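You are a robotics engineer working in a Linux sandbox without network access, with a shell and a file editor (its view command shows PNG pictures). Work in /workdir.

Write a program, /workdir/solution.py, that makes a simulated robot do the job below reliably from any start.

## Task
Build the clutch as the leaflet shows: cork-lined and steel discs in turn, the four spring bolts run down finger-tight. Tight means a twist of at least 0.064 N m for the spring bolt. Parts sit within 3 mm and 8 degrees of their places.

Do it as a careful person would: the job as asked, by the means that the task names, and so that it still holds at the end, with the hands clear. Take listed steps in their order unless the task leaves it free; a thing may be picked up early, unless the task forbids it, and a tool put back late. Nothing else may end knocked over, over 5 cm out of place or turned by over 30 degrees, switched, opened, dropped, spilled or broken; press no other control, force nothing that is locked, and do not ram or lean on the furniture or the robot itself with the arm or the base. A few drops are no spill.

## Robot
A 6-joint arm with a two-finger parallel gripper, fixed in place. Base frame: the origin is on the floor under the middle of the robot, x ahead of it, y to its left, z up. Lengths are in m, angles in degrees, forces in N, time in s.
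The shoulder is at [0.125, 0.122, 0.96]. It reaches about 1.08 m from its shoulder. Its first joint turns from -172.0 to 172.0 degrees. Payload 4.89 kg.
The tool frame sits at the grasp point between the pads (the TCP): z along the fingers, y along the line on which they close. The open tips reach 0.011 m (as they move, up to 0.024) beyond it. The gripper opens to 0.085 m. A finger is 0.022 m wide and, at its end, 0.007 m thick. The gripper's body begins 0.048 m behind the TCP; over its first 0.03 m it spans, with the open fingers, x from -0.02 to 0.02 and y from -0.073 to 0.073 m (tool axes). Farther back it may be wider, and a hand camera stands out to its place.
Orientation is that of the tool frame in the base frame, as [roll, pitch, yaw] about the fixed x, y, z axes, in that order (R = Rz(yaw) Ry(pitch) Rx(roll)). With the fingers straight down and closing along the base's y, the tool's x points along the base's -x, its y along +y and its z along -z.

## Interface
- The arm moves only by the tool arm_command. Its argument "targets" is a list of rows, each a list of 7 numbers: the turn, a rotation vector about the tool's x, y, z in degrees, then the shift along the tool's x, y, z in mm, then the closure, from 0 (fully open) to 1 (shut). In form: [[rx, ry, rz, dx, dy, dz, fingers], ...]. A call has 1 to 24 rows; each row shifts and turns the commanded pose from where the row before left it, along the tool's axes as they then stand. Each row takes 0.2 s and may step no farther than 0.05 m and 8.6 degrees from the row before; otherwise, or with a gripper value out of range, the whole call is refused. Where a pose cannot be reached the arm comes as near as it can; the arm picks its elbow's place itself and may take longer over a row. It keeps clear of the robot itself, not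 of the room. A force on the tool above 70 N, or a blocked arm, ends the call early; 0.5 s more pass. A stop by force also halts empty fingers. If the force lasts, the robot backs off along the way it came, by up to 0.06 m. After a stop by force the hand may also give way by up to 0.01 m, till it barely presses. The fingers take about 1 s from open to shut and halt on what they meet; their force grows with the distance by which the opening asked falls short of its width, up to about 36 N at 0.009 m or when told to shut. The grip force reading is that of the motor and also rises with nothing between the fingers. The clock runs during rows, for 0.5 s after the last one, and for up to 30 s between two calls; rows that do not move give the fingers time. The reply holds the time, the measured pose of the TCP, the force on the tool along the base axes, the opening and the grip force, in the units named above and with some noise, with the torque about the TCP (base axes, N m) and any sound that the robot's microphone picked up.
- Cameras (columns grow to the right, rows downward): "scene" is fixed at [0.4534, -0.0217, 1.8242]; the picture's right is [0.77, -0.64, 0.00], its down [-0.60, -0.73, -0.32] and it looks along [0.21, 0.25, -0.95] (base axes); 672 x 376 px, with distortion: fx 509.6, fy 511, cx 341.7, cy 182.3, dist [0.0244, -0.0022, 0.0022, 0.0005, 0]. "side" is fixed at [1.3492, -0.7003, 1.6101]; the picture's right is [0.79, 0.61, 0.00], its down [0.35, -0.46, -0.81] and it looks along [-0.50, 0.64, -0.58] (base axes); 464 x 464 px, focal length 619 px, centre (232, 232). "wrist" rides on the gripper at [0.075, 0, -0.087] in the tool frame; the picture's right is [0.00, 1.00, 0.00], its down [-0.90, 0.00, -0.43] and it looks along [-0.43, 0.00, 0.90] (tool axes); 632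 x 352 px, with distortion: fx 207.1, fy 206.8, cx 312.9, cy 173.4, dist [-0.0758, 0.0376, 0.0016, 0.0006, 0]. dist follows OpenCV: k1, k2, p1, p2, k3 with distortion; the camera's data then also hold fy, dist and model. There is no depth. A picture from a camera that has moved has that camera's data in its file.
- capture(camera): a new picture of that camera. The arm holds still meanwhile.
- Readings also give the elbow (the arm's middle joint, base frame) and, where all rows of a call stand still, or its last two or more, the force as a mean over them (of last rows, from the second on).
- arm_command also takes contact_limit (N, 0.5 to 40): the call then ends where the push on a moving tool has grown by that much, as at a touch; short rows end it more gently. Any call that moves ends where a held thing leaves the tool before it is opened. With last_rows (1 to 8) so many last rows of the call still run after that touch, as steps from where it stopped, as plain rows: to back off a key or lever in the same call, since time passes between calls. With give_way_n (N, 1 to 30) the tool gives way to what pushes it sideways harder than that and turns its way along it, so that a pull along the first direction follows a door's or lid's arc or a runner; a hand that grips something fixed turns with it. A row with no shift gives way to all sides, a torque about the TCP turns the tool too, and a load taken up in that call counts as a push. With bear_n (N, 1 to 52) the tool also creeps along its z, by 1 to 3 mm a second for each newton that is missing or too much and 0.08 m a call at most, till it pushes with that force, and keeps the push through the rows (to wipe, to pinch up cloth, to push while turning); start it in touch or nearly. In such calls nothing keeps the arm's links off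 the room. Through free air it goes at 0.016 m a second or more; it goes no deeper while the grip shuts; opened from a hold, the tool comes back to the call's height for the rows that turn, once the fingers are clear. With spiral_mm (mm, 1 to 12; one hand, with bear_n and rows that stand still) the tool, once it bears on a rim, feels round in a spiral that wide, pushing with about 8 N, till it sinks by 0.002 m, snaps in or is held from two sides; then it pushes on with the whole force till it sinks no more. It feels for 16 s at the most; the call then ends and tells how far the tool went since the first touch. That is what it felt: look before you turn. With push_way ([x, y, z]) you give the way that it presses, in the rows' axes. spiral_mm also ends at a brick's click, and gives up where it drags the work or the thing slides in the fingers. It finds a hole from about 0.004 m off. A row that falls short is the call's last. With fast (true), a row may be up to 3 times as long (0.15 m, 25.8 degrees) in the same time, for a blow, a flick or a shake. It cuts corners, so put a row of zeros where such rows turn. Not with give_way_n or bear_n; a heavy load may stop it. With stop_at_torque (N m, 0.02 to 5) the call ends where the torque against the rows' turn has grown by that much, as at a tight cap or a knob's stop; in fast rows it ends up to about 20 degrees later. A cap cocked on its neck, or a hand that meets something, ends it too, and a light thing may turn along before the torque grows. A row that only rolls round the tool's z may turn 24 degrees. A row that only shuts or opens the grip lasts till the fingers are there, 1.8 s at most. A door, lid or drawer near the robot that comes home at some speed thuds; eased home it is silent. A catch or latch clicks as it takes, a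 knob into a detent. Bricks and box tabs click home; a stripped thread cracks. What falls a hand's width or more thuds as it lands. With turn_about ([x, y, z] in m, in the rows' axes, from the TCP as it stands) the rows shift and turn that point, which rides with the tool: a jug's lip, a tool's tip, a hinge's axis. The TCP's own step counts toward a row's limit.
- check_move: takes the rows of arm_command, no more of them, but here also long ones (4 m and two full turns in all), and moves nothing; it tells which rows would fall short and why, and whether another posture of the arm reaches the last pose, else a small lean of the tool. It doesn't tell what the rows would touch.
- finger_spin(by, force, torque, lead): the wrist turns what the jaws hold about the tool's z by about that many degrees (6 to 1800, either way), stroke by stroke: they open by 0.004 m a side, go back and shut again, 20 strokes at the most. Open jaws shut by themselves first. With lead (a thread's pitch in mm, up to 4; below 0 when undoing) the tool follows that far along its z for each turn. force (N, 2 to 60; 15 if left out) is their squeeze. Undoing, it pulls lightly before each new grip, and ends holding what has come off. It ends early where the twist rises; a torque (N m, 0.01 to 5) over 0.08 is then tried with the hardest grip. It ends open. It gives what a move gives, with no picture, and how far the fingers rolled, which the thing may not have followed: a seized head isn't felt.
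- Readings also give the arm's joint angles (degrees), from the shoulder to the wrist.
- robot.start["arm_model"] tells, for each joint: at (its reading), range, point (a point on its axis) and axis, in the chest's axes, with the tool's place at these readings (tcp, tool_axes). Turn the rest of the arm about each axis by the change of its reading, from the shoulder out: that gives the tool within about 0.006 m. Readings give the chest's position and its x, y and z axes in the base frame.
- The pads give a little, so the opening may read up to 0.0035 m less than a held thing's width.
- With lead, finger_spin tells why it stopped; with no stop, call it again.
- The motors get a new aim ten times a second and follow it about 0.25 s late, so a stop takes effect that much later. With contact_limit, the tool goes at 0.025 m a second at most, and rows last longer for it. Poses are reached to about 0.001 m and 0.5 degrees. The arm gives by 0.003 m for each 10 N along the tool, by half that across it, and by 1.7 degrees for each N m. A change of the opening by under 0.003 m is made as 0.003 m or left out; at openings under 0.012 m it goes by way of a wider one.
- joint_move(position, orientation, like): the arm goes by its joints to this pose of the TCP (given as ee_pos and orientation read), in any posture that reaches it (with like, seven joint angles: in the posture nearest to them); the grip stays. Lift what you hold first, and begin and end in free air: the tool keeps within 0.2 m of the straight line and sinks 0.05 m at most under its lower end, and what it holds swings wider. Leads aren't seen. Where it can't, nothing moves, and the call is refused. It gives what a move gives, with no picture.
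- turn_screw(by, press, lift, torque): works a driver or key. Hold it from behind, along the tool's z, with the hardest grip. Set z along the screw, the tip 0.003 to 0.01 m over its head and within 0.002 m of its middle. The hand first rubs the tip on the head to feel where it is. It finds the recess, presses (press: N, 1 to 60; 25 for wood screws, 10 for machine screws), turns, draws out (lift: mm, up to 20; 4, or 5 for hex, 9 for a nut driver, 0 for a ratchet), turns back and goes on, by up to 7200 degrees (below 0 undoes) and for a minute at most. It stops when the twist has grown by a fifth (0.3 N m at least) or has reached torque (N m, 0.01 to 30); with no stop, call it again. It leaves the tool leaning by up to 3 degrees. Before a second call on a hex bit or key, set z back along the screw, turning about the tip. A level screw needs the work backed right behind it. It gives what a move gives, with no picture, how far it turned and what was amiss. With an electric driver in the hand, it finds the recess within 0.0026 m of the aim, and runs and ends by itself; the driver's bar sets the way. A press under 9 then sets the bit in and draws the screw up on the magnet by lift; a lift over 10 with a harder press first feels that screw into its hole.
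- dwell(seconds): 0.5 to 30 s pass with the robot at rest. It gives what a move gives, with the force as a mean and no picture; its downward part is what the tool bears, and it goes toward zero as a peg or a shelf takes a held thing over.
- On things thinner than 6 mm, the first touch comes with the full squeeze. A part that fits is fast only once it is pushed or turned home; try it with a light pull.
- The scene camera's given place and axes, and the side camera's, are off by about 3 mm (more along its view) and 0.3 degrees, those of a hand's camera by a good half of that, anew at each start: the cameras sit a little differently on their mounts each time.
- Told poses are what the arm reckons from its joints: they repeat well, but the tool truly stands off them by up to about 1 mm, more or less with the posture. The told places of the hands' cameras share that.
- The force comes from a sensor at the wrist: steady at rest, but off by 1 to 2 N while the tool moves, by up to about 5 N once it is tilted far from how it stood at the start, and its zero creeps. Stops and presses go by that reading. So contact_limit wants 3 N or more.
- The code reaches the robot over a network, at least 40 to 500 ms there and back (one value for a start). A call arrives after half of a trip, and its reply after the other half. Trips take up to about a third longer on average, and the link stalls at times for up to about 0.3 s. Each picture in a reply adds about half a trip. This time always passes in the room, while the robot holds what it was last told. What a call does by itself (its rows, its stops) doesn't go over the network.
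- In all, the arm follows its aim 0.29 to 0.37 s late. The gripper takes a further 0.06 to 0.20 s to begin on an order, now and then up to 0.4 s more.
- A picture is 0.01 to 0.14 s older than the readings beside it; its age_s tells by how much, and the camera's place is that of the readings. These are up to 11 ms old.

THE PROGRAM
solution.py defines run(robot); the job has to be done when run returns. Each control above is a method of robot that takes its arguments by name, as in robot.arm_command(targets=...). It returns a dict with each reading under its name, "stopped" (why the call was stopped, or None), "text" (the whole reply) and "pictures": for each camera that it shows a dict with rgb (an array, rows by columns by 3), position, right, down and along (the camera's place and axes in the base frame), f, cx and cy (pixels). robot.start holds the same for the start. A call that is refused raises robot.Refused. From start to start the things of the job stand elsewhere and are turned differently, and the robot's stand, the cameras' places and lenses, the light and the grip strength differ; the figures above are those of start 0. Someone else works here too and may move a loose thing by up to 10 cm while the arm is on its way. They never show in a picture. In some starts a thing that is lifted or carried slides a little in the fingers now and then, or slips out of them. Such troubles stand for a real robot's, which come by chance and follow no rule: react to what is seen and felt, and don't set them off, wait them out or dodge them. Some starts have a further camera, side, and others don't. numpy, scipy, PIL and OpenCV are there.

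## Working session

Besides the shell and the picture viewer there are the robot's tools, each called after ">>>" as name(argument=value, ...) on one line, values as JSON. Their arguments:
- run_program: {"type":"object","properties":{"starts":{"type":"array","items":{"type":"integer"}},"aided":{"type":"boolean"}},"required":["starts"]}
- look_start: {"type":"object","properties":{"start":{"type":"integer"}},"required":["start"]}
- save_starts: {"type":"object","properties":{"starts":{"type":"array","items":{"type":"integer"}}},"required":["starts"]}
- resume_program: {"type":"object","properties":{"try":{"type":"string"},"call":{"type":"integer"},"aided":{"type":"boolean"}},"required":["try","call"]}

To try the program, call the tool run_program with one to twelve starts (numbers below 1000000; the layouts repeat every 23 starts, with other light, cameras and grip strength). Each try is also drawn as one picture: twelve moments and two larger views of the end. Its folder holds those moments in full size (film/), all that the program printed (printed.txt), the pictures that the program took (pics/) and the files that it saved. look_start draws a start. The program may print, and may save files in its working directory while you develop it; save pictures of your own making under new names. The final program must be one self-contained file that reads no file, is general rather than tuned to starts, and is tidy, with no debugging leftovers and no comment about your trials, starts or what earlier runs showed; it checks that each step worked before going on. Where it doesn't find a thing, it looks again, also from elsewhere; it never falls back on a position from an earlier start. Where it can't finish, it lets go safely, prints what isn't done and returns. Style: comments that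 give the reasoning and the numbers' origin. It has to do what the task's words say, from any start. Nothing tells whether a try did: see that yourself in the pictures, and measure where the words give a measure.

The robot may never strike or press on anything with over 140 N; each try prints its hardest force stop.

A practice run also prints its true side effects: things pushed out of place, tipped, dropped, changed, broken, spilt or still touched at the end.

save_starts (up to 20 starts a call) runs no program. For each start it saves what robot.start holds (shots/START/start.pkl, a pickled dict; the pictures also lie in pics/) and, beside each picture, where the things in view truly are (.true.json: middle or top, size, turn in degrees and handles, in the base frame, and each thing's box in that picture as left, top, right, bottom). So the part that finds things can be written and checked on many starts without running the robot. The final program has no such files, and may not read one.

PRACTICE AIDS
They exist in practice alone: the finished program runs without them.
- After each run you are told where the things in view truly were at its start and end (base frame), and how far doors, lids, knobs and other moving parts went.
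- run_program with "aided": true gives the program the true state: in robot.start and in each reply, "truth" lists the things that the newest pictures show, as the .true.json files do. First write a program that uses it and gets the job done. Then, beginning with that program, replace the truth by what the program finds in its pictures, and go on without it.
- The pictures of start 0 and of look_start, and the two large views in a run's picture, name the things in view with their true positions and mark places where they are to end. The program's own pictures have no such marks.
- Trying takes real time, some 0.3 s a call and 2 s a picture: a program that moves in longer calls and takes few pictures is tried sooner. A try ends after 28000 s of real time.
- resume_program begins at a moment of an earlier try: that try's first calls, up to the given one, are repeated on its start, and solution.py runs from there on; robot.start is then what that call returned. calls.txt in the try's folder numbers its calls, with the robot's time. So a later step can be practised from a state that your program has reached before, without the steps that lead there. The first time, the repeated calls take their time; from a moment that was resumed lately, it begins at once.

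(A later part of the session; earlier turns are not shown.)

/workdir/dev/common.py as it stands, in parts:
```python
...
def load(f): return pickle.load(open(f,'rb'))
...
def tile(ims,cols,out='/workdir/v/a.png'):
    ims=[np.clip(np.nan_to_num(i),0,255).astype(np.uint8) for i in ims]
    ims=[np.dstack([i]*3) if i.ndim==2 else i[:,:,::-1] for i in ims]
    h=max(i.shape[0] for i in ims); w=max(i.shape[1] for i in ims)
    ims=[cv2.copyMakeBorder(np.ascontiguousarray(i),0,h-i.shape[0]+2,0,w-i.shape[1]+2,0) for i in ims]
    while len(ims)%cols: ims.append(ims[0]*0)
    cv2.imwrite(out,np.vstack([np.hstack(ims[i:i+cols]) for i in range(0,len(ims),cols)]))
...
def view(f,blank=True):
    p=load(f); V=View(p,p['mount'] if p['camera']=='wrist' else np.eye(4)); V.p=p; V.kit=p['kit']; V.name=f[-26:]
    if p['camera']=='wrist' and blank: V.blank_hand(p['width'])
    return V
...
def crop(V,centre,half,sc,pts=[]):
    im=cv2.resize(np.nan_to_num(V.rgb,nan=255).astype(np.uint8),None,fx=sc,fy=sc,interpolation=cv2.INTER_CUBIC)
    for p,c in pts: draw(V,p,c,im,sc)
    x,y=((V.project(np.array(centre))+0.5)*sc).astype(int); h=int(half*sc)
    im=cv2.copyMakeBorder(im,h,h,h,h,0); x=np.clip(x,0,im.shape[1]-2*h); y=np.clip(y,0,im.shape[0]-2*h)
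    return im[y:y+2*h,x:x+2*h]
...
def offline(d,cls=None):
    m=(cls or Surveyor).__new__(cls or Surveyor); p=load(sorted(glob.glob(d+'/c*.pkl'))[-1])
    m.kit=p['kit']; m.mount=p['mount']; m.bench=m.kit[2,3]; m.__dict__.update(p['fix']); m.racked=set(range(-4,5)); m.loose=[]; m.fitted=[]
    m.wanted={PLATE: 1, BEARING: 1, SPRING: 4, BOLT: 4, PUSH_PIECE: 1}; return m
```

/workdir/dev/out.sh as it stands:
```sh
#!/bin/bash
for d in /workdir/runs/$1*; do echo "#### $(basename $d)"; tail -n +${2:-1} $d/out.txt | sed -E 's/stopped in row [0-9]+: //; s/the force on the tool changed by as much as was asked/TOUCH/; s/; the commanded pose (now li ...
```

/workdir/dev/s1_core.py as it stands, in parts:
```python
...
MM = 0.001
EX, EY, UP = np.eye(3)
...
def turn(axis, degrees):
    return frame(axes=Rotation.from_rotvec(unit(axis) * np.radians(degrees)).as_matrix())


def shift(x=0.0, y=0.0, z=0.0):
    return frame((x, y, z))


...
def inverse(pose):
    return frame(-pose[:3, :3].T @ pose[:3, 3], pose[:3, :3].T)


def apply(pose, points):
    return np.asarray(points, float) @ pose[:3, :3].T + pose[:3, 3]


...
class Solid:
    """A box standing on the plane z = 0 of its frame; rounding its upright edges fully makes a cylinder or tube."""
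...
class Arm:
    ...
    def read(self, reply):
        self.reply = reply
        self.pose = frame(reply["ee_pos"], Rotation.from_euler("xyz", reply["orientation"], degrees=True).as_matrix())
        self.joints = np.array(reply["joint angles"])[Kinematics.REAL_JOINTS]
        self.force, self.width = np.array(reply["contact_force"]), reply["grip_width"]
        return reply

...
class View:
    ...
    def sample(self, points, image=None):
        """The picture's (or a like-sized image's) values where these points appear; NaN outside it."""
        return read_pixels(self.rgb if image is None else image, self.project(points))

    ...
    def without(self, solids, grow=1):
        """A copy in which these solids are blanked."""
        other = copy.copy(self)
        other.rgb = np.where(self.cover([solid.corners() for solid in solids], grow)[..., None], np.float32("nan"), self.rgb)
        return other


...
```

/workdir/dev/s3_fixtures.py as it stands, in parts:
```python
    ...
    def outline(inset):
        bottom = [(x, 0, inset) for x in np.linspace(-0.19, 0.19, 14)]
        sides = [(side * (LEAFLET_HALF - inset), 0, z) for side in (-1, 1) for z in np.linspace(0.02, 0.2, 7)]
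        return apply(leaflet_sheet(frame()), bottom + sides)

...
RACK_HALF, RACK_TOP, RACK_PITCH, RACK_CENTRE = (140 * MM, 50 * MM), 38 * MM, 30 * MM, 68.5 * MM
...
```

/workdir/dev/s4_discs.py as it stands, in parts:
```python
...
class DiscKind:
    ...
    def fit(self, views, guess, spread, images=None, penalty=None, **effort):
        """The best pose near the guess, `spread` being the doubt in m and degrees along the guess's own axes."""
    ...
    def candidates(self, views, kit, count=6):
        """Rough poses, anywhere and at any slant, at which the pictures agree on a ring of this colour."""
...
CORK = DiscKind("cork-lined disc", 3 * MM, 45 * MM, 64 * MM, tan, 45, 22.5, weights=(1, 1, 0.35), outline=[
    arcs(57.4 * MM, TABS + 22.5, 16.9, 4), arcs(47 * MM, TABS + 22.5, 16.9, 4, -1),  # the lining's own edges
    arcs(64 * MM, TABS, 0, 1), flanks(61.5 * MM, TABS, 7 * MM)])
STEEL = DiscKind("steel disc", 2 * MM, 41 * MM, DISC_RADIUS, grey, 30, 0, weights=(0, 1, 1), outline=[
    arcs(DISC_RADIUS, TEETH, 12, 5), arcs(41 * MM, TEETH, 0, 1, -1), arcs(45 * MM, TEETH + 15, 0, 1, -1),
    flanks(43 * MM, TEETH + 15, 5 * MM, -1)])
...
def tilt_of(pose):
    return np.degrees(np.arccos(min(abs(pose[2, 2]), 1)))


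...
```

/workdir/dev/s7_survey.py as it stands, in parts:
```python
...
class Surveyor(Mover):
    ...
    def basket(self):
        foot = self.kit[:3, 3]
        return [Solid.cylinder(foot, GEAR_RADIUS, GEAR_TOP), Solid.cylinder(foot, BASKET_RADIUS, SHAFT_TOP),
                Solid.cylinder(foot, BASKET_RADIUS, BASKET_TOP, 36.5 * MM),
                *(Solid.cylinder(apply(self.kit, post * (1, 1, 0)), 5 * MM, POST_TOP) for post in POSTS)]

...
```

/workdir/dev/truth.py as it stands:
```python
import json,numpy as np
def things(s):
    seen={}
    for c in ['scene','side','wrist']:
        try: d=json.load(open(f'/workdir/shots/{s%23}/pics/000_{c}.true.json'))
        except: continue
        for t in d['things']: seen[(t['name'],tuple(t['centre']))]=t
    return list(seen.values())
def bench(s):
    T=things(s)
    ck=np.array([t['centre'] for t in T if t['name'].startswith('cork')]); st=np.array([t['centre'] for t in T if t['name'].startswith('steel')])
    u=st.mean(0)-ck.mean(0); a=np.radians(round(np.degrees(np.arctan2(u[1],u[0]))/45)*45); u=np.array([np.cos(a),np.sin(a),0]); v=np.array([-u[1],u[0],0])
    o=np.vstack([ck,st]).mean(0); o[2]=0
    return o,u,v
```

>>> run_program(starts=[0,3,4,6,7,8,10,13], aided=true)

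```text
start 0: the program ran to its end; ended at 147 s after 81 calls; force stops 0; side effects: none; picture: runs/024_start0/film.png
truly, at the start (base frame, m): cork-lined disc middle [0.392, 0.463, 0.819], turned 45.0 degrees; steel disc middle [0.499, 0.357, 0.818], turned 135.0 degrees; cork-lined disc middle [0.414, 0.442, 0.819], turned 45.0 degrees; steel disc middle [0.52, 0.336, 0.818], turned 135.0 degrees; cork-lined disc middle [0.435, 0.421, 0.819], turned 45.0 degrees; steel disc middle [0.541, 0.315, 0.818], turned 135.0 degrees; cork-lined disc middle [0.456, 0.4, 0.819], turned 45.0 degrees; steel disc middle [0.562, 0.294, 0.818], turned -45.0 degrees; cork-lined disc middle [0.477, 0.378, 0.819], turned 45.0 degrees; push piece middle [0.927, -0.165, 0.765], turned 24.0 degrees; release bearing middle [0.869, -0.216, 0.754], turned 91.0 degrees; pressure plate middle [0.851, 0.079, 0.76], turned -44.0 degrees; clutch spring middle [0.921, 0.137, 0.763], turned 102.0 degrees; clutch spring middle [0.887, -0.118, 0.763], turned -145.0 degrees; clutch spring middle [0.518, 0.161, 0.763], turned 2.0 degrees; clutch spring middle [0.983, -0.128, 0.763], turned -7.0 degrees
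truly, at the end (base frame, m): cork-lined disc middle [0.679, 0.34, 0.756], turned -108.0 degrees; steel disc middle [0.499, 0.357, 0.818], turned 135.0 degrees; cork-lined disc middle [0.414, 0.442, 0.819], turned 45.0 degrees; steel disc middle [0.52, 0.336, 0.818], turned 135.0 degrees; cork-lined disc middle [0.435, 0.421, 0.819], turned 45.0 degrees; steel disc middle [0.541, 0.315, 0.818], turned 135.0 degrees; cork-lined disc middle [0.456, 0.4, 0.819], turned 45.0 degrees; steel disc middle [0.562, 0.294, 0.818], turned -45.0 degrees; cork-lined disc middle [0.477, 0.378, 0.819], turned 45.0 degrees; push piece middle [0.927, -0.165, 0.765], turned 24.0 degrees; release bearing middle [0.869, -0.216, 0.754], turned 91.0 degrees; pressure plate middle [0.851, 0.079, 0.76], turned -44.0 degrees; clutch spring middle [0.921, 0.137, 0.763], turned 102.0 degrees; clutch spring middle [0.887, -0.118, 0.763], turned -145.0 degrees; clutch spring middle [0.518, 0.161, 0.763], turned 2.0 degrees; clutch spring middle [0.983, -0.128, 0.763], turned -7.0 degrees

start 3: the program ran to its end; ended at 147 s after 81 calls; force stops 0; side effects: none; picture: runs/024_start3/film.png
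truly, at the start (base frame, m): cork-lined disc middle [0.392, 0.534, 0.819], turned 45.0 degrees; steel disc middle [0.499, 0.428, 0.818], turned 135.0 degrees; cork-lined disc middle [0.414, 0.513, 0.819], turned 45.0 degrees; steel disc middle [0.52, 0.406, 0.818], turned 135.0 degrees; cork-lined disc middle [0.435, 0.491, 0.819], turned 45.0 degrees; steel disc middle [0.541, 0.385, 0.818], turned 135.0 degrees; cork-lined disc middle [0.456, 0.47, 0.819], turned 45.0 degrees; steel disc middle [0.562, 0.364, 0.818], turned -45.0 degrees; cork-lined disc middle [0.477, 0.449, 0.819], turned 45.0 degrees; push piece middle [0.951, 0.131, 0.765], turned 33.0 degrees; release bearing middle [0.54, 0.227, 0.754], turned -77.0 degrees; pressure plate middle [0.824, 0.201, 0.76], turned 82.0 degrees; clutch spring middle [0.564, 0.153, 0.763], turned 49.0 degrees; clutch spring middle [1.041, 0.109, 0.763], turned 46.0 degrees; clutch spring middle [0.771, 0.1, 0.763], turned 70.0 degrees; clutch spring middle [0.669, 0.108, 0.763], turned -133.0 degrees
truly, at the end (base frame, m): cork-lined disc middle [0.392, 0.534, 0.819], turned 45.0 degrees; steel disc middle [0.499, 0.428, 0.818], turned 135.0 degrees; cork-lined disc middle [0.414, 0.513, 0.819], turned 45.0 degrees; steel disc middle [0.52, 0.406, 0.818], turned 135.0 degrees; cork-lined disc middle [0.435, 0.491, 0.819], turned 45.0 degrees; steel disc middle [0.541, 0.385, 0.818], turned 135.0 degrees; cork-lined disc middle [0.456, 0.47, 0.819], turned 45.0 degrees; steel disc middle [0.597, 0.302, 0.786], turned 103.0 degrees; cork-lined disc middle [0.477, 0.449, 0.819], turned 45.0 degrees; push piece middle [0.951, 0.131, 0.765], turned 33.0 degrees; release bearing middle [0.54, 0.227, 0.754],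 turned -77.0 degrees; pressure plate middle [0.824, 0.201, 0.76], turned 82.0 degrees; clutch spring middle [0.564, 0.153, 0.763], turned 49.0 degrees; clutch spring middle [1.041, 0.109, 0.763], turned 46.0 degrees; clutch spring middle [0.771, 0.1, 0.763], turned 70.0 degrees; clutch spring middle [0.669, 0.108, 0.763], turned -133.0 degrees

start 4: the program ran to its end; ended at 150 s after 81 calls; force stops 0; side effects: none; picture: runs/024_start4/film.png
truly, at the start (base frame, m): cork-lined disc middle [0.392, 0.463, 0.819], turned 45.0 degrees; steel disc middle [0.499, 0.357, 0.818], turned 135.0 degrees; cork-lined disc middle [0.414, 0.442, 0.819], turned 45.0 degrees; steel disc middle [0.52, 0.336, 0.818], turned 135.0 degrees; cork-lined disc middle [0.435, 0.421, 0.819], turned 45.0 degrees; steel disc middle [0.541, 0.315, 0.818], turned 135.0 degrees; cork-lined disc middle [0.456, 0.4, 0.819], turned 45.0 degrees; steel disc middle [0.562, 0.294, 0.818], turned -45.0 degrees; cork-lined disc middle [0.477, 0.378, 0.819], turned 45.0 degrees; push piece middle [0.913, -0.134, 0.765], turned -91.0 degrees; release bearing middle [0.887, -0.172, 0.754], turned -30.0 degrees; pressure plate middle [0.875, 0.097, 0.76], turned -3.0 degrees; clutch spring middle [0.776, -0.041, 0.763], turned -149.0 degrees; clutch spring middle [0.495, 0.222, 0.763], turned -160.0 degrees; clutch spring middle [0.831, -0.033, 0.763], turned -75.0 degrees; clutch spring middle [1.067, 0.113, 0.763], turned -101.0 degrees
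truly, at the end (base frame, m): cork-lined disc middle [0.392, 0.463, 0.819], turned 45.0 degrees; steel disc middle [0.499, 0.357, 0.818], turned 135.0 degrees; cork-lined disc middle [0.414, 0.442, 0.819], turned 45.0 degrees; steel disc middle [0.52, 0.336, 0.818], turned 135.0 degrees; cork-lined disc middle [0.435, 0.421, 0.819], turned 45.0 degrees; steel disc middle [0.541, 0.315, 0.818], turned 135.0 degrees; cork-lined disc middle [0.456, 0.4, 0.819], turned 45.0 degrees; steel disc middle [0.597, 0.229, 0.786], turned 106.0 degrees; cork-lined disc middle [0.477, 0.378, 0.819], turned 45.0 degrees; push piece middle [0.913, -0.134, 0.765], turned -91.0 degrees; release bearing middle [0.887, -0.172, 0.754], turned -30.0 degrees; pressure plate middle [0.875, 0.097, 0.76], turned -3.0 degrees; clutch spring middle [0.776, -0.041, 0.763], turned -149.0 degrees; clutch spring middle [0.495, 0.222, 0.763], turned -160.0 degrees; clutch spring middle [0.831, -0.033, 0.763], turned -75.0 degrees; clutch spring middle [1.067, 0.113, 0.763], turned -101.0 degrees

start 6: the program ran to its end; ended at 154 s after 87 calls; force stops 0; side effects: none; picture: runs/024_start6/film.png
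truly, at the start (base frame, m): cork-lined disc middle [0.817, 0.032, 0.819], turned -45.0 degrees; steel disc middle [0.711, -0.075, 0.818], turned 45.0 degrees; cork-lined disc middle [0.795, 0.01, 0.819], turned -45.0 degrees; steel disc middle [0.689, -0.096, 0.818], turned 45.0 degrees; cork-lined disc middle [0.774, -0.011, 0.819], turned -45.0 degrees; steel disc middle [0.668, -0.117, 0.818], turned 45.0 degrees; cork-lined disc middle [0.753, -0.032, 0.819], turned -45.0 degrees; steel disc middle [0.647, -0.138, 0.818], turned -135.0 degrees; cork-lined disc middle [0.732, -0.053, 0.819], turned -45.0 degrees; push piece middle [0.358, -0.328, 0.765], turned -141.0 degrees; release bearing middle [0.381, -0.402, 0.754], turned 104.0 degrees; pressure plate middle [0.476, -0.453, 0.76], turned 49.0 degrees; clutch spring middle [0.619, -0.016, 0.763], turned 50.0 degrees; clutch spring middle [0.527, -0.124, 0.763], turned -159.0 degrees; clutch spring middle [0.282, -0.289, 0.763], turned 85.0 degrees; clutch spring middle [0.24, -0.345, 0.763], turned 84.0 degrees
truly, at the end (base frame, m): cork-lined disc middle [0.546, -0.09, 0.758], turned -134.0 degrees; steel disc middle [0.711, -0.075, 0.818], turned 45.0 degrees; cork-lined disc middle [0.795, 0.01, 0.819], turned -45.0 degrees; steel disc middle [0.689, -0.096, 0.818], turned 45.0 degrees; cork-lined disc middle [0.774, -0.011, 0.819], turned -45.0 degrees; steel disc middle [0.668, -0.117, 0.818], turned -135.0 degrees; cork-lined disc middle [0.753, -0.032, 0.819], turned -45.0 degrees; steel disc middle [0.648, -0.137, 0.818], turned -136.0 degrees; cork-lined disc middle [0.732, -0.053, 0.819], turned -45.0 degrees; push piece middle [0.358, -0.328, 0.765], turned -141.0 degrees; release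 bearing middle [0.381, -0.402, 0.754], turned 104.0 degrees; pressure plate middle [0.476, -0.453, 0.76], turned 49.0 degrees; clutch spring middle [0.619, -0.016, 0.763], turned 50.0 degrees; clutch spring middle [0.458, -0.123, 0.759], turned -118.0 degrees; clutch spring middle [0.282, -0.289, 0.763], turned 85.0 degrees; clutch spring middle [0.24, -0.345, 0.763], turned 84.0 degrees

start 7: the program ran to its end; ended at 137 s after 80 calls; force stops 0; side effects: none; picture: runs/024_start7/film.png
truly, at the start (base frame, m): cork-lined disc middle [0.463, 0.463, 0.819], turned 45.0 degrees; steel disc middle [0.569, 0.357, 0.818], turned 135.0 degrees; cork-lined disc middle [0.484, 0.442, 0.819], turned 45.0 degrees; steel disc middle [0.591, 0.336, 0.818], turned 135.0 degrees; cork-lined disc middle [0.506, 0.421, 0.819], turned 45.0 degrees; steel disc middle [0.612, 0.315, 0.818], turned 135.0 degrees; cork-lined disc middle [0.527, 0.4, 0.819], turned 45.0 degrees; steel disc middle [0.633, 0.294, 0.818], turned -45.0 degrees; cork-lined disc middle [0.548, 0.378, 0.819], turned 45.0 degrees; push piece middle [0.849, -0.031, 0.765], turned 53.0 degrees; release bearing middle [0.841, -0.104, 0.754], turned 158.0 degrees; pressure plate middle [0.902, 0.102, 0.76], turned -144.0 degrees; clutch spring middle [1.081, 0.053, 0.763], turned -100.0 degrees; clutch spring middle [0.696, 0.038, 0.763], turned -147.0 degrees; clutch spring middle [0.893, -0.046, 0.763], turned 39.0 degrees; clutch spring middle [1.011, -0.102, 0.763], turned 75.0 degrees
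truly, at the end (base frame, m): cork-lined disc middle [0.577, 0.417, 0.845], turned 83.0 degrees; steel disc middle [0.569, 0.357, 0.818], turned 135.0 degrees; cork-lined disc middle [0.484, 0.442, 0.819], turned 45.0 degrees; steel disc middle [0.591, 0.336, 0.818], turned 135.0 degrees; cork-lined disc middle [0.505, 0.422, 0.819], turned 41.0 degrees; steel disc middle [0.612, 0.315, 0.818], turned 135.0 degrees; cork-lined disc middle [0.528, 0.399, 0.819], turned 50.0 degrees; steel disc middle [0.633, 0.294, 0.818], turned -45.0 degrees; cork-lined disc middle [0.548, 0.378, 0.819], turned 45.0 degrees; push piece middle [0.849, -0.031, 0.765], turned 53.0 degrees; release bearing middle [0.841, -0.104, 0.754], turned 158.0 degrees; pressure plate middle [0.902, 0.102, 0.76], turned -144.0 degrees; clutch spring middle [1.081, 0.053, 0.763], turned -100.0 degrees; clutch spring middle [0.696, 0.038, 0.763], turned -147.0 degrees; clutch spring middle [0.893, -0.046, 0.763], turned 39.0 degrees; clutch spring middle [1.011, -0.102, 0.763], turned 75.0 degrees

start 8: the program crashed; ended at 127 s after 59 calls; force stops 0; side effects: none; picture: runs/024_start8/film.png
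truly, at the start (base frame, m): cork-lined disc middle [0.286, 0.569, 0.819], turned 45.0 degrees; steel disc middle [0.393, 0.463, 0.818], turned 135.0 degrees; cork-lined disc middle [0.308, 0.548, 0.819], turned 45.0 degrees; steel disc middle [0.414, 0.442, 0.818], turned 135.0 degrees; cork-lined disc middle [0.329, 0.527, 0.819], turned 45.0 degrees; steel disc middle [0.435, 0.421, 0.818], turned 135.0 degrees; cork-lined disc middle [0.35, 0.506, 0.819], turned 45.0 degrees; steel disc middle [0.456, 0.4, 0.818], turned -45.0 degrees; cork-lined disc middle [0.371, 0.484, 0.819], turned 45.0 degrees; push piece middle [0.665, 0.012, 0.765], turned 100.0 degrees; release bearing middle [0.813, -0.022, 0.754], turned -38.0 degrees; pressure plate middle [0.764, 0.151, 0.76], turned 37.0 degrees; clutch spring middle [0.719, 0.054, 0.763], turned 174.0 degrees; clutch spring middle [0.822, 0.285, 0.763], turned -43.0 degrees; clutch spring middle [0.737, 0.366, 0.763], turned 152.0 degrees; clutch spring middle [0.907, 0.033, 0.763], turned 94.0 degrees
truly, at the end (base frame, m): cork-lined disc middle [0.286, 0.569, 0.819], turned 45.0 degrees; steel disc middle [0.393, 0.463, 0.818], turned 135.0 degrees; cork-lined disc middle [0.308, 0.548, 0.819], turned 45.0 degrees; steel disc middle [0.414, 0.442, 0.818], turned 135.0 degrees; cork-lined disc middle [0.329, 0.527, 0.819], turned 45.0 degrees; steel disc middle [0.435, 0.421, 0.818], turned 135.0 degrees; cork-lined disc middle [0.35, 0.506, 0.819], turned 45.0 degrees; steel disc middle [0.456, 0.399, 0.818], turned 45.0 degrees; cork-lined disc middle [0.371, 0.484, 0.819], turned 45.0 degrees; push piece middle [0.665, 0.012, 0.765], turned 100.0 degrees; release bearing middle [0.813, -0.022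, 0.754], turned -38.0 degrees; pressure plate middle [0.764, 0.151, 0.76], turned 37.0 degrees; clutch spring middle [0.719, 0.054, 0.763], turned 174.0 degrees; clutch spring middle [0.822, 0.285, 0.763], turned -43.0 degrees; clutch spring middle [0.737, 0.366, 0.763], turned 152.0 degrees; clutch spring middle [0.907, 0.033, 0.763], turned 94.0 degrees
Traceback (most recent call last):
  File "solution.py", line 1605, in run
    P=m.in_rack(kind); m.take_from_rack(kind,P); hold=m.held.pose
                       ~~~~~~~~~~~~~~~~^^^^^^^^
  File "solution.py", line 1488, in take_from_rack
    self.check_grip()
    ~~~~~~~~~~~~~~~^^
  File "solution.py", line 1046, in check_grip
    raise Lost
<run_path>.Lost

start 10: the program ran to its end; ended at 148 s after 85 calls; force stops 0; side effects: none; picture: runs/024_start10/film.png
truly, at the start (base frame, m): cork-lined disc middle [0.357, 0.569, 0.819], turned 45.0 degrees; steel disc middle [0.463, 0.463, 0.818], turned 135.0 degrees; cork-lined disc middle [0.378, 0.548, 0.819], turned 45.0 degrees; steel disc middle [0.484, 0.442, 0.818], turned 135.0 degrees; cork-lined disc middle [0.4, 0.527, 0.819], turned 45.0 degrees; steel disc middle [0.506, 0.421, 0.818], turned 135.0 degrees; cork-lined disc middle [0.421, 0.506, 0.819], turned 45.0 degrees; steel disc middle [0.527, 0.4, 0.818], turned -45.0 degrees; cork-lined disc middle [0.442, 0.484, 0.819], turned 45.0 degrees; push piece middle [0.813, 0.071, 0.765], turned 110.0 degrees; release bearing middle [0.805, -0.071, 0.754], turned 116.0 degrees; pressure plate middle [0.776, 0.217, 0.76], turned -146.0 degrees; clutch spring middle [0.528, 0.262, 0.763], turned 58.0 degrees; clutch spring middle [0.555, 0.176, 0.763], turned 105.0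 degrees; clutch spring middle [0.606, 0.178, 0.763], turned 141.0 degrees; clutch spring middle [0.714, 0.141, 0.763], turned -165.0 degrees
truly, at the end (base frame, m): cork-lined disc middle [0.448, 0.291, 0.752], turned 58.0 degrees; steel disc middle [0.463, 0.463, 0.818], turned 135.0 degrees; cork-lined disc middle [0.378, 0.548, 0.819], turned 45.0 degrees; steel disc middle [0.484, 0.442, 0.818], turned 135.0 degrees; cork-lined disc middle [0.4, 0.527, 0.819], turned 45.0 degrees; steel disc middle [0.506, 0.421, 0.818], turned 135.0 degrees; cork-lined disc middle [0.421, 0.506, 0.819], turned 45.0 degrees; steel disc middle [0.527, 0.4, 0.818], turned -45.0 degrees; cork-lined disc middle [0.442, 0.484, 0.819], turned 45.0 degrees; push piece middle [0.813, 0.071, 0.765], turned 110.0 degrees; release bearing middle [0.805, -0.071, 0.754], turned 116.0 degrees; pressure plate middle [0.776, 0.217, 0.76], turned -146.0 degrees; clutch spring middle [0.492, 0.229, 0.759], turned 18.0 degrees; clutch spring middle [0.555, 0.176, 0.763], turned 105.0 degrees; clutch spring middle [0.606, 0.178, 0.763], turned 141.0 degrees; clutch spring middle [0.714, 0.141, 0.763], turned -165.0 degrees

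start 13: the program ran to its end; ended at 174 s after 85 calls; force stops 0; side effects: none; picture: runs/024_start13/film.png
truly, at the start (base frame, m): cork-lined disc middle [0.357, 0.569, 0.819], turned 45.0 degrees; steel disc middle [0.463, 0.463, 0.818], turned 135.0 degrees; cork-lined disc middle [0.378, 0.548, 0.819], turned 45.0 degrees; steel disc middle [0.484, 0.442, 0.818], turned 135.0 degrees; cork-lined disc middle [0.4, 0.527, 0.819], turned 45.0 degrees; steel disc middle [0.506, 0.421, 0.818], turned 135.0 degrees; cork-lined disc middle [0.421, 0.506, 0.819], turned 45.0 degrees; steel disc middle [0.527, 0.4, 0.818], turned -45.0 degrees; cork-lined disc middle [0.442, 0.484, 0.819], turned 45.0 degrees; push piece middle [0.928, -0.003, 0.765], turned 116.0 degrees; release bearing middle [0.51, 0.261, 0.754], turned 15.0 degrees; pressure plate middle [0.81, 0.226, 0.76], turned -101.0 degrees; clutch spring middle [0.571, 0.119, 0.763], turned 128.0 degrees; clutch spring middle [0.532, 0.342, 0.763], turned -160.0 degrees; clutch spring middle [0.553, 0.224, 0.763], turned -50.0 degrees; clutch spring middle [0.762, 0.03, 0.763], turned -124.0 degrees
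truly, at the end (base frame, m): cork-lined disc middle [0.357, 0.569, 0.819], turned 45.0 degrees; steel disc middle [0.463, 0.463, 0.818], turned 135.0 degrees; cork-lined disc middle [0.378, 0.548, 0.819], turned 45.0 degrees; steel disc middle [0.484, 0.442, 0.818], turned 135.0 degrees; cork-lined disc middle [0.4, 0.527, 0.819], turned 45.0 degrees; steel disc middle [0.506, 0.421, 0.818], turned 135.0 degrees; cork-lined disc middle [0.421, 0.506, 0.819], turned 45.0 degrees; steel disc middle [0.44, 0.295, 0.751], turned 3.0 degrees; cork-lined disc middle [0.442, 0.484, 0.819], turned 45.0 degrees; push piece middle [0.928, -0.003, 0.765], turned 116.0 degrees; release bearing middle [0.492, 0.216, 0.754], turned 15.0 degrees; pressure plate middle [0.81, 0.226, 0.76], turned -101.0 degrees; clutch spring middle [0.571, 0.119, 0.763], turned 128.0 degrees; clutch spring middle [0.532, 0.342, 0.763], turned -160.0 degrees; clutch spring middle [0.553, 0.224, 0.763], turned -50.0 degrees; clutch spring middle [0.762, 0.03, 0.763], turned -124.0 degrees
```

```bash
cd /workdir
dev/out.sh 024 | grep -vE "^(pressure plate|release bear|spring|push piece|\[)"; tail -4 runs/024_start8/calls.log | sed -E 's/joint angles[^;]*;//; s/chest[^;]*;//g' | cut -c1-420; cd dev; cat > t_cand.py <<'E'
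from common import *
from multiprocessing import Pool
def one(d):
    fs=[f for f in sorted(glob.glob(d+'/c*_o0.pkl')) if load(f)['camera']=='wrist']
    if not fs: return
    Vs=[view(f) for f in fs]; m=offline(d); kind=CORK if 'cork' in open(d+'/out.txt').read().split('drop at')[0].split('\n')[-1] else STEEL
    m.racked.remove(-4 if kind is CORK else 4); t=time.time()
    hide=[s for slot in m.racked for s in [Solid(m.rack@shift(slot*RACK_PITCH-2*MM,0,RACK_CENTRE)@turn(EY,90),.06,.06,.004,.06)]]
    W=[V.without(hide+(m.basket() if kind is STEEL else [])) for V in Vs]
    C=kind.candidates(W,m.kit); o=f'{d[-8:]} {kind.name} {time.time()-t:.1f}s\n'; R=[]
    for P,v in C:
        S=sorted([V for V in Vs if np.isfinite(V.sample(P[:3,3])).all()],key=lambda V:np.linalg.norm(V.position-P[:3,3]))[:4]
        Q,w=kind.fit(S,P,(3*MM,3*MM,3*MM,4,4,kind.period/2),count=150); R.append((w+v*.3,Q,S))
        o+=f'   {v:.2f} {w:.2f} {(apply(inverse(m.kit),Q[:3,3])*1000).round()} {tilt_of(Q):.0f} base {Q[:3,3].round(3)}\n'
    _,Q,S=max(R,key=lambda r:r[0])
    return o+f'{time.time()-t:.1f}', crop(S[0],Q[:3,3],70,2.4,[(apply(Q,np.c_[kind.outline[:,:2],0*kind.outline[:,0]]),(255,0,0))])
R=[r for r in Pool(2).map(one,sorted(glob.glob('/workdir/runs/024*'))) if r]
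for o,_ in R: print(o)
tile([r[1] for r in R],4)
E
python3 t_cand.py
```

```text
#### 024_start0
rack -4 0.25 [ 0.6 -0.1 -0.7 -0.3 -0.7 1. ]
take None 0.0032 [-0.4 1.2 0.3 0. 0.1 0.2]
cork-lined disc drop at 20 29 [-32. 13. 319.] 20
#### 024_start10
rack -4 0.2 [ 1.6 2.2 -3.9 -0. 0.2 -0.1]
take None 0.0032 [ 0.3 -0.1 0.4 -0. -0.1 0. ]
cork-lined disc drop at 18 24 [ 0. 0. 283.] 15
#### 024_start13
rack 4 0.27 [ 0.4 2.2 3. -0.6 0.4 -2.7]
take None 0.002 [ 0.4 -0.4 -0.4 -0.1 0.1 -0.1]
steel disc drop at 17 23 [ 1. 0. 282.] 15
#### 024_start3
rack 4 0.29 [-0.3 -0.1 -0.9 -0.4 0. -0.7]
take None 0.0021 [ 0.2 -0.1 -0.2 0. -0.2 -0.2]
steel disc drop at 8 22 [-132. -0. 146.] 64
#### 024_start4
rack 4 0.27 [-0. -2. 1.4 0.4 -0.3 1. ]
take None 0.0019 [-0. 0.3 -0.9 -0.2 0.2 0. ]
steel disc drop at 8 24 [-154. -23. 200.] 66
#### 024_start6
rack -4 0.17 [ 0.3 -0.6 -1.5 0.1 -0.4 -0.4]
take None 0.0032 [-0.4 0.2 -0.5 0. 0.2 -0.1]
cork-lined disc drop at 20 38 [-123. -26. 265.] 55
#### 024_start7
rack -4 0.16 [ 1.8 4.1 -0.7 0.1 -0.1 -0.1]
take None 0.0032 [-0.3 -0.3 0.1 -0.2 0.1 0.3]
cork-lined disc drop at 10 25 [-279. 37. 197.] 61
#### 024_start8
rack 4 0.25 [-0.2 3.7 1.9 0. -0.4 -1.2]
take None 0.002 [-0.6 -0. -0.8 -0.1 0.1 0. ]
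121.5 d0 arm_command {} rows 21 | time: 121.5; ee_pos: [0.4547, 0.3989, 0.9225]; orientation: [-179.7, 1.1, -135.0]; contact_force: [0.1, -0.1, 0.5]; wrist_torque: [0.01, 0.03, 0.02]; grip_width: 0.0156; grip_force: 0.1;  elbow: [0.1491, 0.0619, 1.3709]; joints allow a turn about the tool's z of: [180.0, -160.0];  chest axes: [[1.0, 0.0, 0.0], [0.0, 1.0, 0.0], [0.0, 0.0, 1.0]]
123.7 d0 arm_command {'contact_limit': 4} rows 6 | time: 123.7; ee_pos: [0.4556, 0.4, 0.888]; orientation: [-179.7, 1.1, -135.0]; contact_force: [-0.3, 0.0, 0.2]; wrist_torque: [-0.01, -0.03, 0.02]; grip_width: 0.0156; grip_force: 0.0;  elbow: [0.1671, 0.074, 1.3651]; joints allow a turn about the tool's z of: [180.0, -160.0];  chest axes: [[1.0, 0.0, 0.0], [0.0, 1.0, 0.0], [0.0, 0.0, 1.0]]
125.2 d0 arm_command {} rows 1 | time: 125.2; ee_pos: [0.4556, 0.4, 0.8881]; orientation: [-179.7, 1.1, -135.0]; contact_force: [-0.2, 0.2, 0.5]; mean force: [-0.22, 0.13, 0.33]; wrist_torque: [-0.03, 0.0, 0.01]; grip_width: 0.002; grip_force: 25.2;  elbow: [0.1661, 0.073, 1.365]; joints allow a turn about the tool's z of: [180.0, -160.0];  chest axes: [[1.0, 0.0, 0.0], [0.0, 1.0, 0.0], [0.0, 0.0, 1.0]]
127.0 d0 arm_command {} rows 5 | time: 127.0; ee_pos: [0.4557, 0.3993, 0.9329]; orientation: [-179.7, 1.2, -135.0]; contact_force: [0.2, 0.0, -0.5]; wrist_torque: [-0.01, 0.04, 0.0]; grip_width: 0.0; grip_force: 24.9;  elbow: [0.1451, 0.06, 1.3722]; joints allow a turn about the tool's z of: [180.0, -160.0];   stopped in row 5: the held thing left the tool; the commanded pose is now the measured onemultiprocessing.pool.RemoteTraceback: 
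"""
Traceback (most recent call last):
  File "/workdir/dev/t_cand.py", line 13, in one
    Q,w=kind.fit(S,P,(3*MM,3*MM,3*MM,4,4,kind.period/2),count=150); R.append((w+v*.3,Q,S))
        ~~~~~~~~^^^^^^^^^^^^^^^^^^^^^^^^^^^^^^^^^^^^^^^^^^^^^^^^^^
  File "/workdir/dev/s4_discs.py", line 75, in fit
    row, value = search(score, np.zeros(6), np.r_[spread[:3], np.radians(spread[3:])], **effort)
                 ~~~~~~^^^^^^^^^^^^^^^^^^^^^^^^^^^^^^^^^^^^^^^^^^^^^^^^^^^^^^^^^^^^^^^^^^^^^^^^^
  File "/workdir/dev/s1_core.py", line 426, in search
    scores = score(rows)
  File "/workdir/dev/s4_discs.py", line 73, in score
    return self.evidence(poses, views, images) - (0 if penalty is None else penalty(poses))
           ~~~~~~~~~~~~~^^^^^^^^^^^^^^^^^^^^^^
  File "/workdir/dev/s4_discs.py", line 65, in evidence
    return total / len(views)
           ~~~~~~^~~~~~~~~~~~
ZeroDivisionError: division by zero
"""

The above exception was the direct cause of the following exception:

Traceback (most recent call last):
  File "/workdir/dev/t_cand.py", line 17, in <module>
    R=[r for r in Pool(2).map(one,sorted(glob.glob('/workdir/runs/024*'))) if r]
                  ~~~~~~~~~~~^^^^^^^^^^^^^^^^^^^^^^^^^^^^^^^^^^^^^^^^^^^^^
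ZeroDivisionError: division by zero
```

View /workdir/v/a.png

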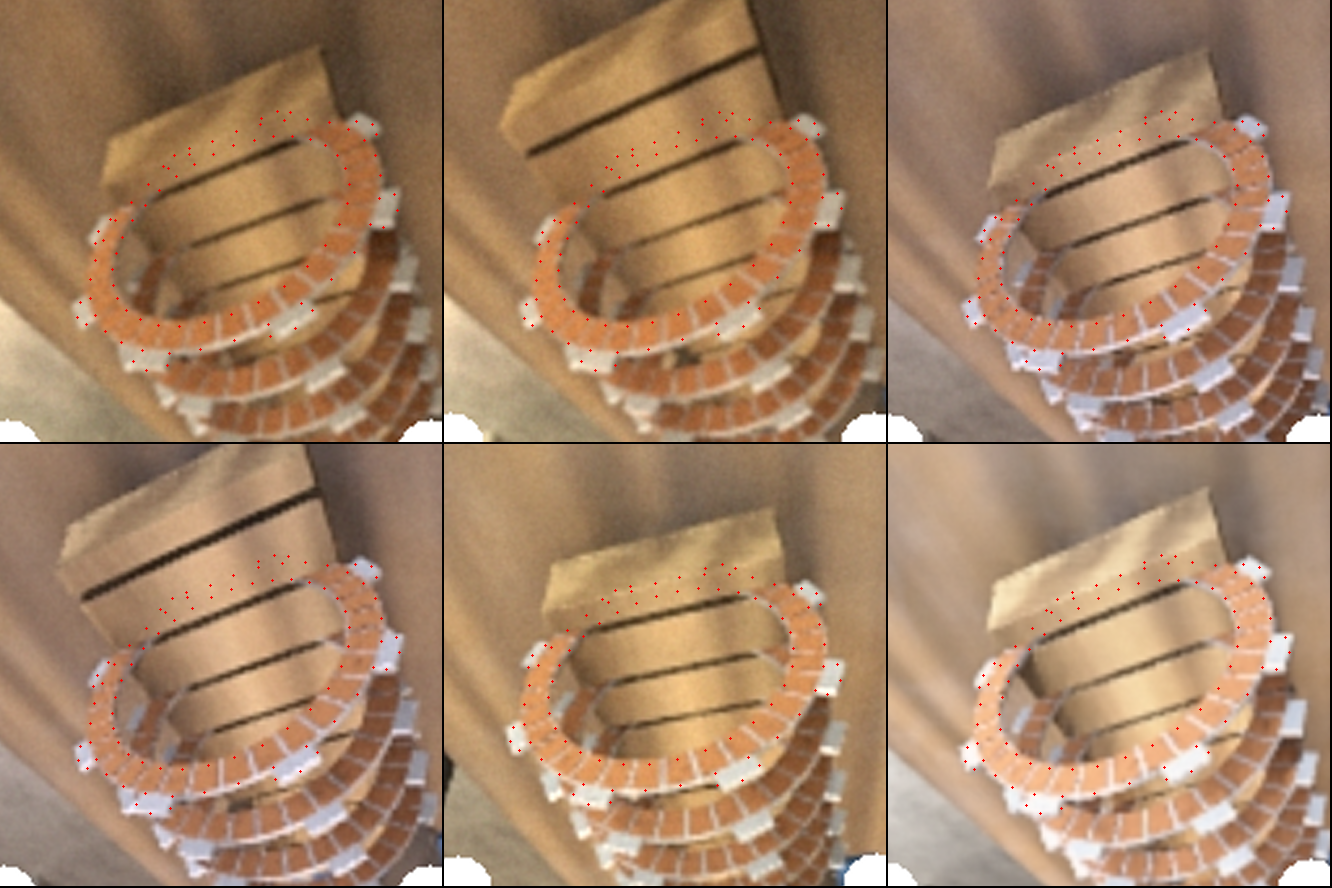

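```bash
cd /workdir; for f in runs/*/calls.log; do awk -v f=$f '{t=$1} /grip_force: (2[0-9]|3[0-9])/{ if(!g){g=1;t0=t} } /grip_force: 0\./{g=0} /left the tool/{print f, $2, "since grip", t-t0, $0}' $f | sed -E 's/\| time.*ee_pos/ee/; s/orientation.*stopped/ stopped/' | cut -c1-190; done; cd dev; sed -i 's/        Q,w=kind.fit(S,P/        if not S: continue\n        Q,w=kind.fit(S,P/' t_cand.py; python3 t_cand.py 2>&1 | tail -60
```

```text
runs/013_start20/calls.log pick3 since grip 1.6 220.7 pick3 arm_command {} rows 5 ee: [0.5414, 0.5284, 0.9276];  stopped in row 5: the held thing left the tool; the commanded pose is now the
runs/013_start21/calls.log pick1 since grip 5.1 140.4 pick1 arm_command {} rows 24 ee: [0.5635, 0.4218, 1.0832];  stopped in row 5: the held thing left the tool; the commanded pose is now th
runs/024_start8/calls.log d0 since grip 1.8 127.0 d0 arm_command {} rows 5 ee: [0.4557, 0.3993, 0.9329];  stopped in row 5: the held thing left the tool; the commanded pose is now the measur
4_start0 cork-lined disc 2.1s
   0.45 0.34 [-100.   96.    6.] 4 base [0.679 0.339 0.757]
   0.38 0.33 [-100.   95.    7.] 4 base [0.678 0.339 0.757]
   0.15 -0.02 [-627. -118.   25.] 31 base [0.155 0.56  0.775]
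   0.15 0.03 [-623. -115.   22.] 40 base [0.16  0.559 0.773]
   0.16 -0.03 [-551.  -64.   61.] 63 base [0.247 0.545 0.811]
   0.15 -0.10 [-591. -125.  -34.] 63 base [0.175 0.529 0.716]
3.1
_start10 cork-lined disc 2.4s
   0.36 0.33 [-129. -153.    3.] 1 base [0.447 0.292 0.752]
   0.17 0.05 [-140. -154.   21.] 31 base [0.438 0.298 0.77 ]
   0.23 0.27 [-129. -153.    4.] 3 base [0.446 0.292 0.753]
   0.15 0.04 [-571.  -75.   79.] 86 base [0.189 0.659 0.829]
   0.15 0.08 [-565.  -89.   78.] 83 base [0.184 0.645 0.828]
   0.24 0.18 [-130. -153.    6.] 7 base [0.446 0.292 0.756]
3.7
_start13 steel disc 2.2s
   0.61 0.40 [-137. -155.    2.] 1 base [0.44  0.294 0.752]
   0.26 0.03 [178.  67. -26.] 41 base [0.82  0.228 0.724]
   0.21 0.03 [188.  66. -33.] 49 base [0.826 0.22  0.717]
   0.24 0.12 [-138. -153.  -10.] 19 base [0.441 0.296 0.74 ]
3.7
4_start3 steel disc 1.9s
   0.25 0.17 [-73. -37.  20.] 16 base [0.604 0.299 0.77 ]
   0.25 0.02 [152.  66. -33.] 48 base [0.836 0.212 0.718]
   0.25 0.15 [-16. -20.  80.] 40 base [0.656 0.269 0.83 ]
   0.16 0.05 [-637.  200.  118.] 13 base [0.374 0.865 0.869]
   0.21 0.09 [-84. -57.  83.] 27 base [0.583 0.292 0.834]
   0.25 0.01 [161.  56. -29.] 41 base [0.835 0.197 0.722]
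3.8
4_start4 steel disc 2.0s
   0.25 0.04 [-548.  191.  121.] 18 base [0.429 0.724 0.871]
   0.26 0.02 [216.  56. -25.] 33 base [0.875 0.089 0.725]
   0.23 0.10 [-83. -61.  83.] 28 base [0.58  0.217 0.833]
   0.26 0.04 [211.  57.  -3.] 15 base [0.872 0.094 0.747]
   0.27 0.11 [209.  63.   0.] 4 base [0.875 0.099 0.75 ]
   0.19 0.04 [-633.  192.  127.] 13 base [0.369 0.785 0.877]
3.6
4_start6 cork-lined disc 1.8s
   0.26 0.32 [-113. -125.    9.] 6 base [ 0.546 -0.09   0.76 ]
   0.14 0.12 [-552. -149.   34.] 52 base [0.84  0.238 0.784]
   0.14 0.01 [-592. -128.   55.] 83 base [0.883 0.251 0.805]
   0.13 0.02 [-558. -145.   80.] 87 base [0.847 0.239 0.831]
   0.14 0.10 [-516. -171.   82.] 51 base [0.798 0.228 0.833]
2.4
4_start7 cork-lined disc 1.5s
   0.25 0.16 [-277.   30.   95.] 63 base [0.578 0.417 0.846]
   0.20 0.10 [-274.   38.   82.] 87 base [0.586 0.421 0.832]
   0.14 0.07 [-254.  -20.  125.] 7 base [0.56  0.366 0.875]
   0.18 0.10 [-267.   26.   71.] 90 base [0.582 0.407 0.822]
   0.14 0.08 [-249.    6.   77.] 67 base [0.582 0.381 0.827]
   0.15 0.07 [-282.   15.   89.] 53 base [0.564 0.41  0.84 ]
2.9
```

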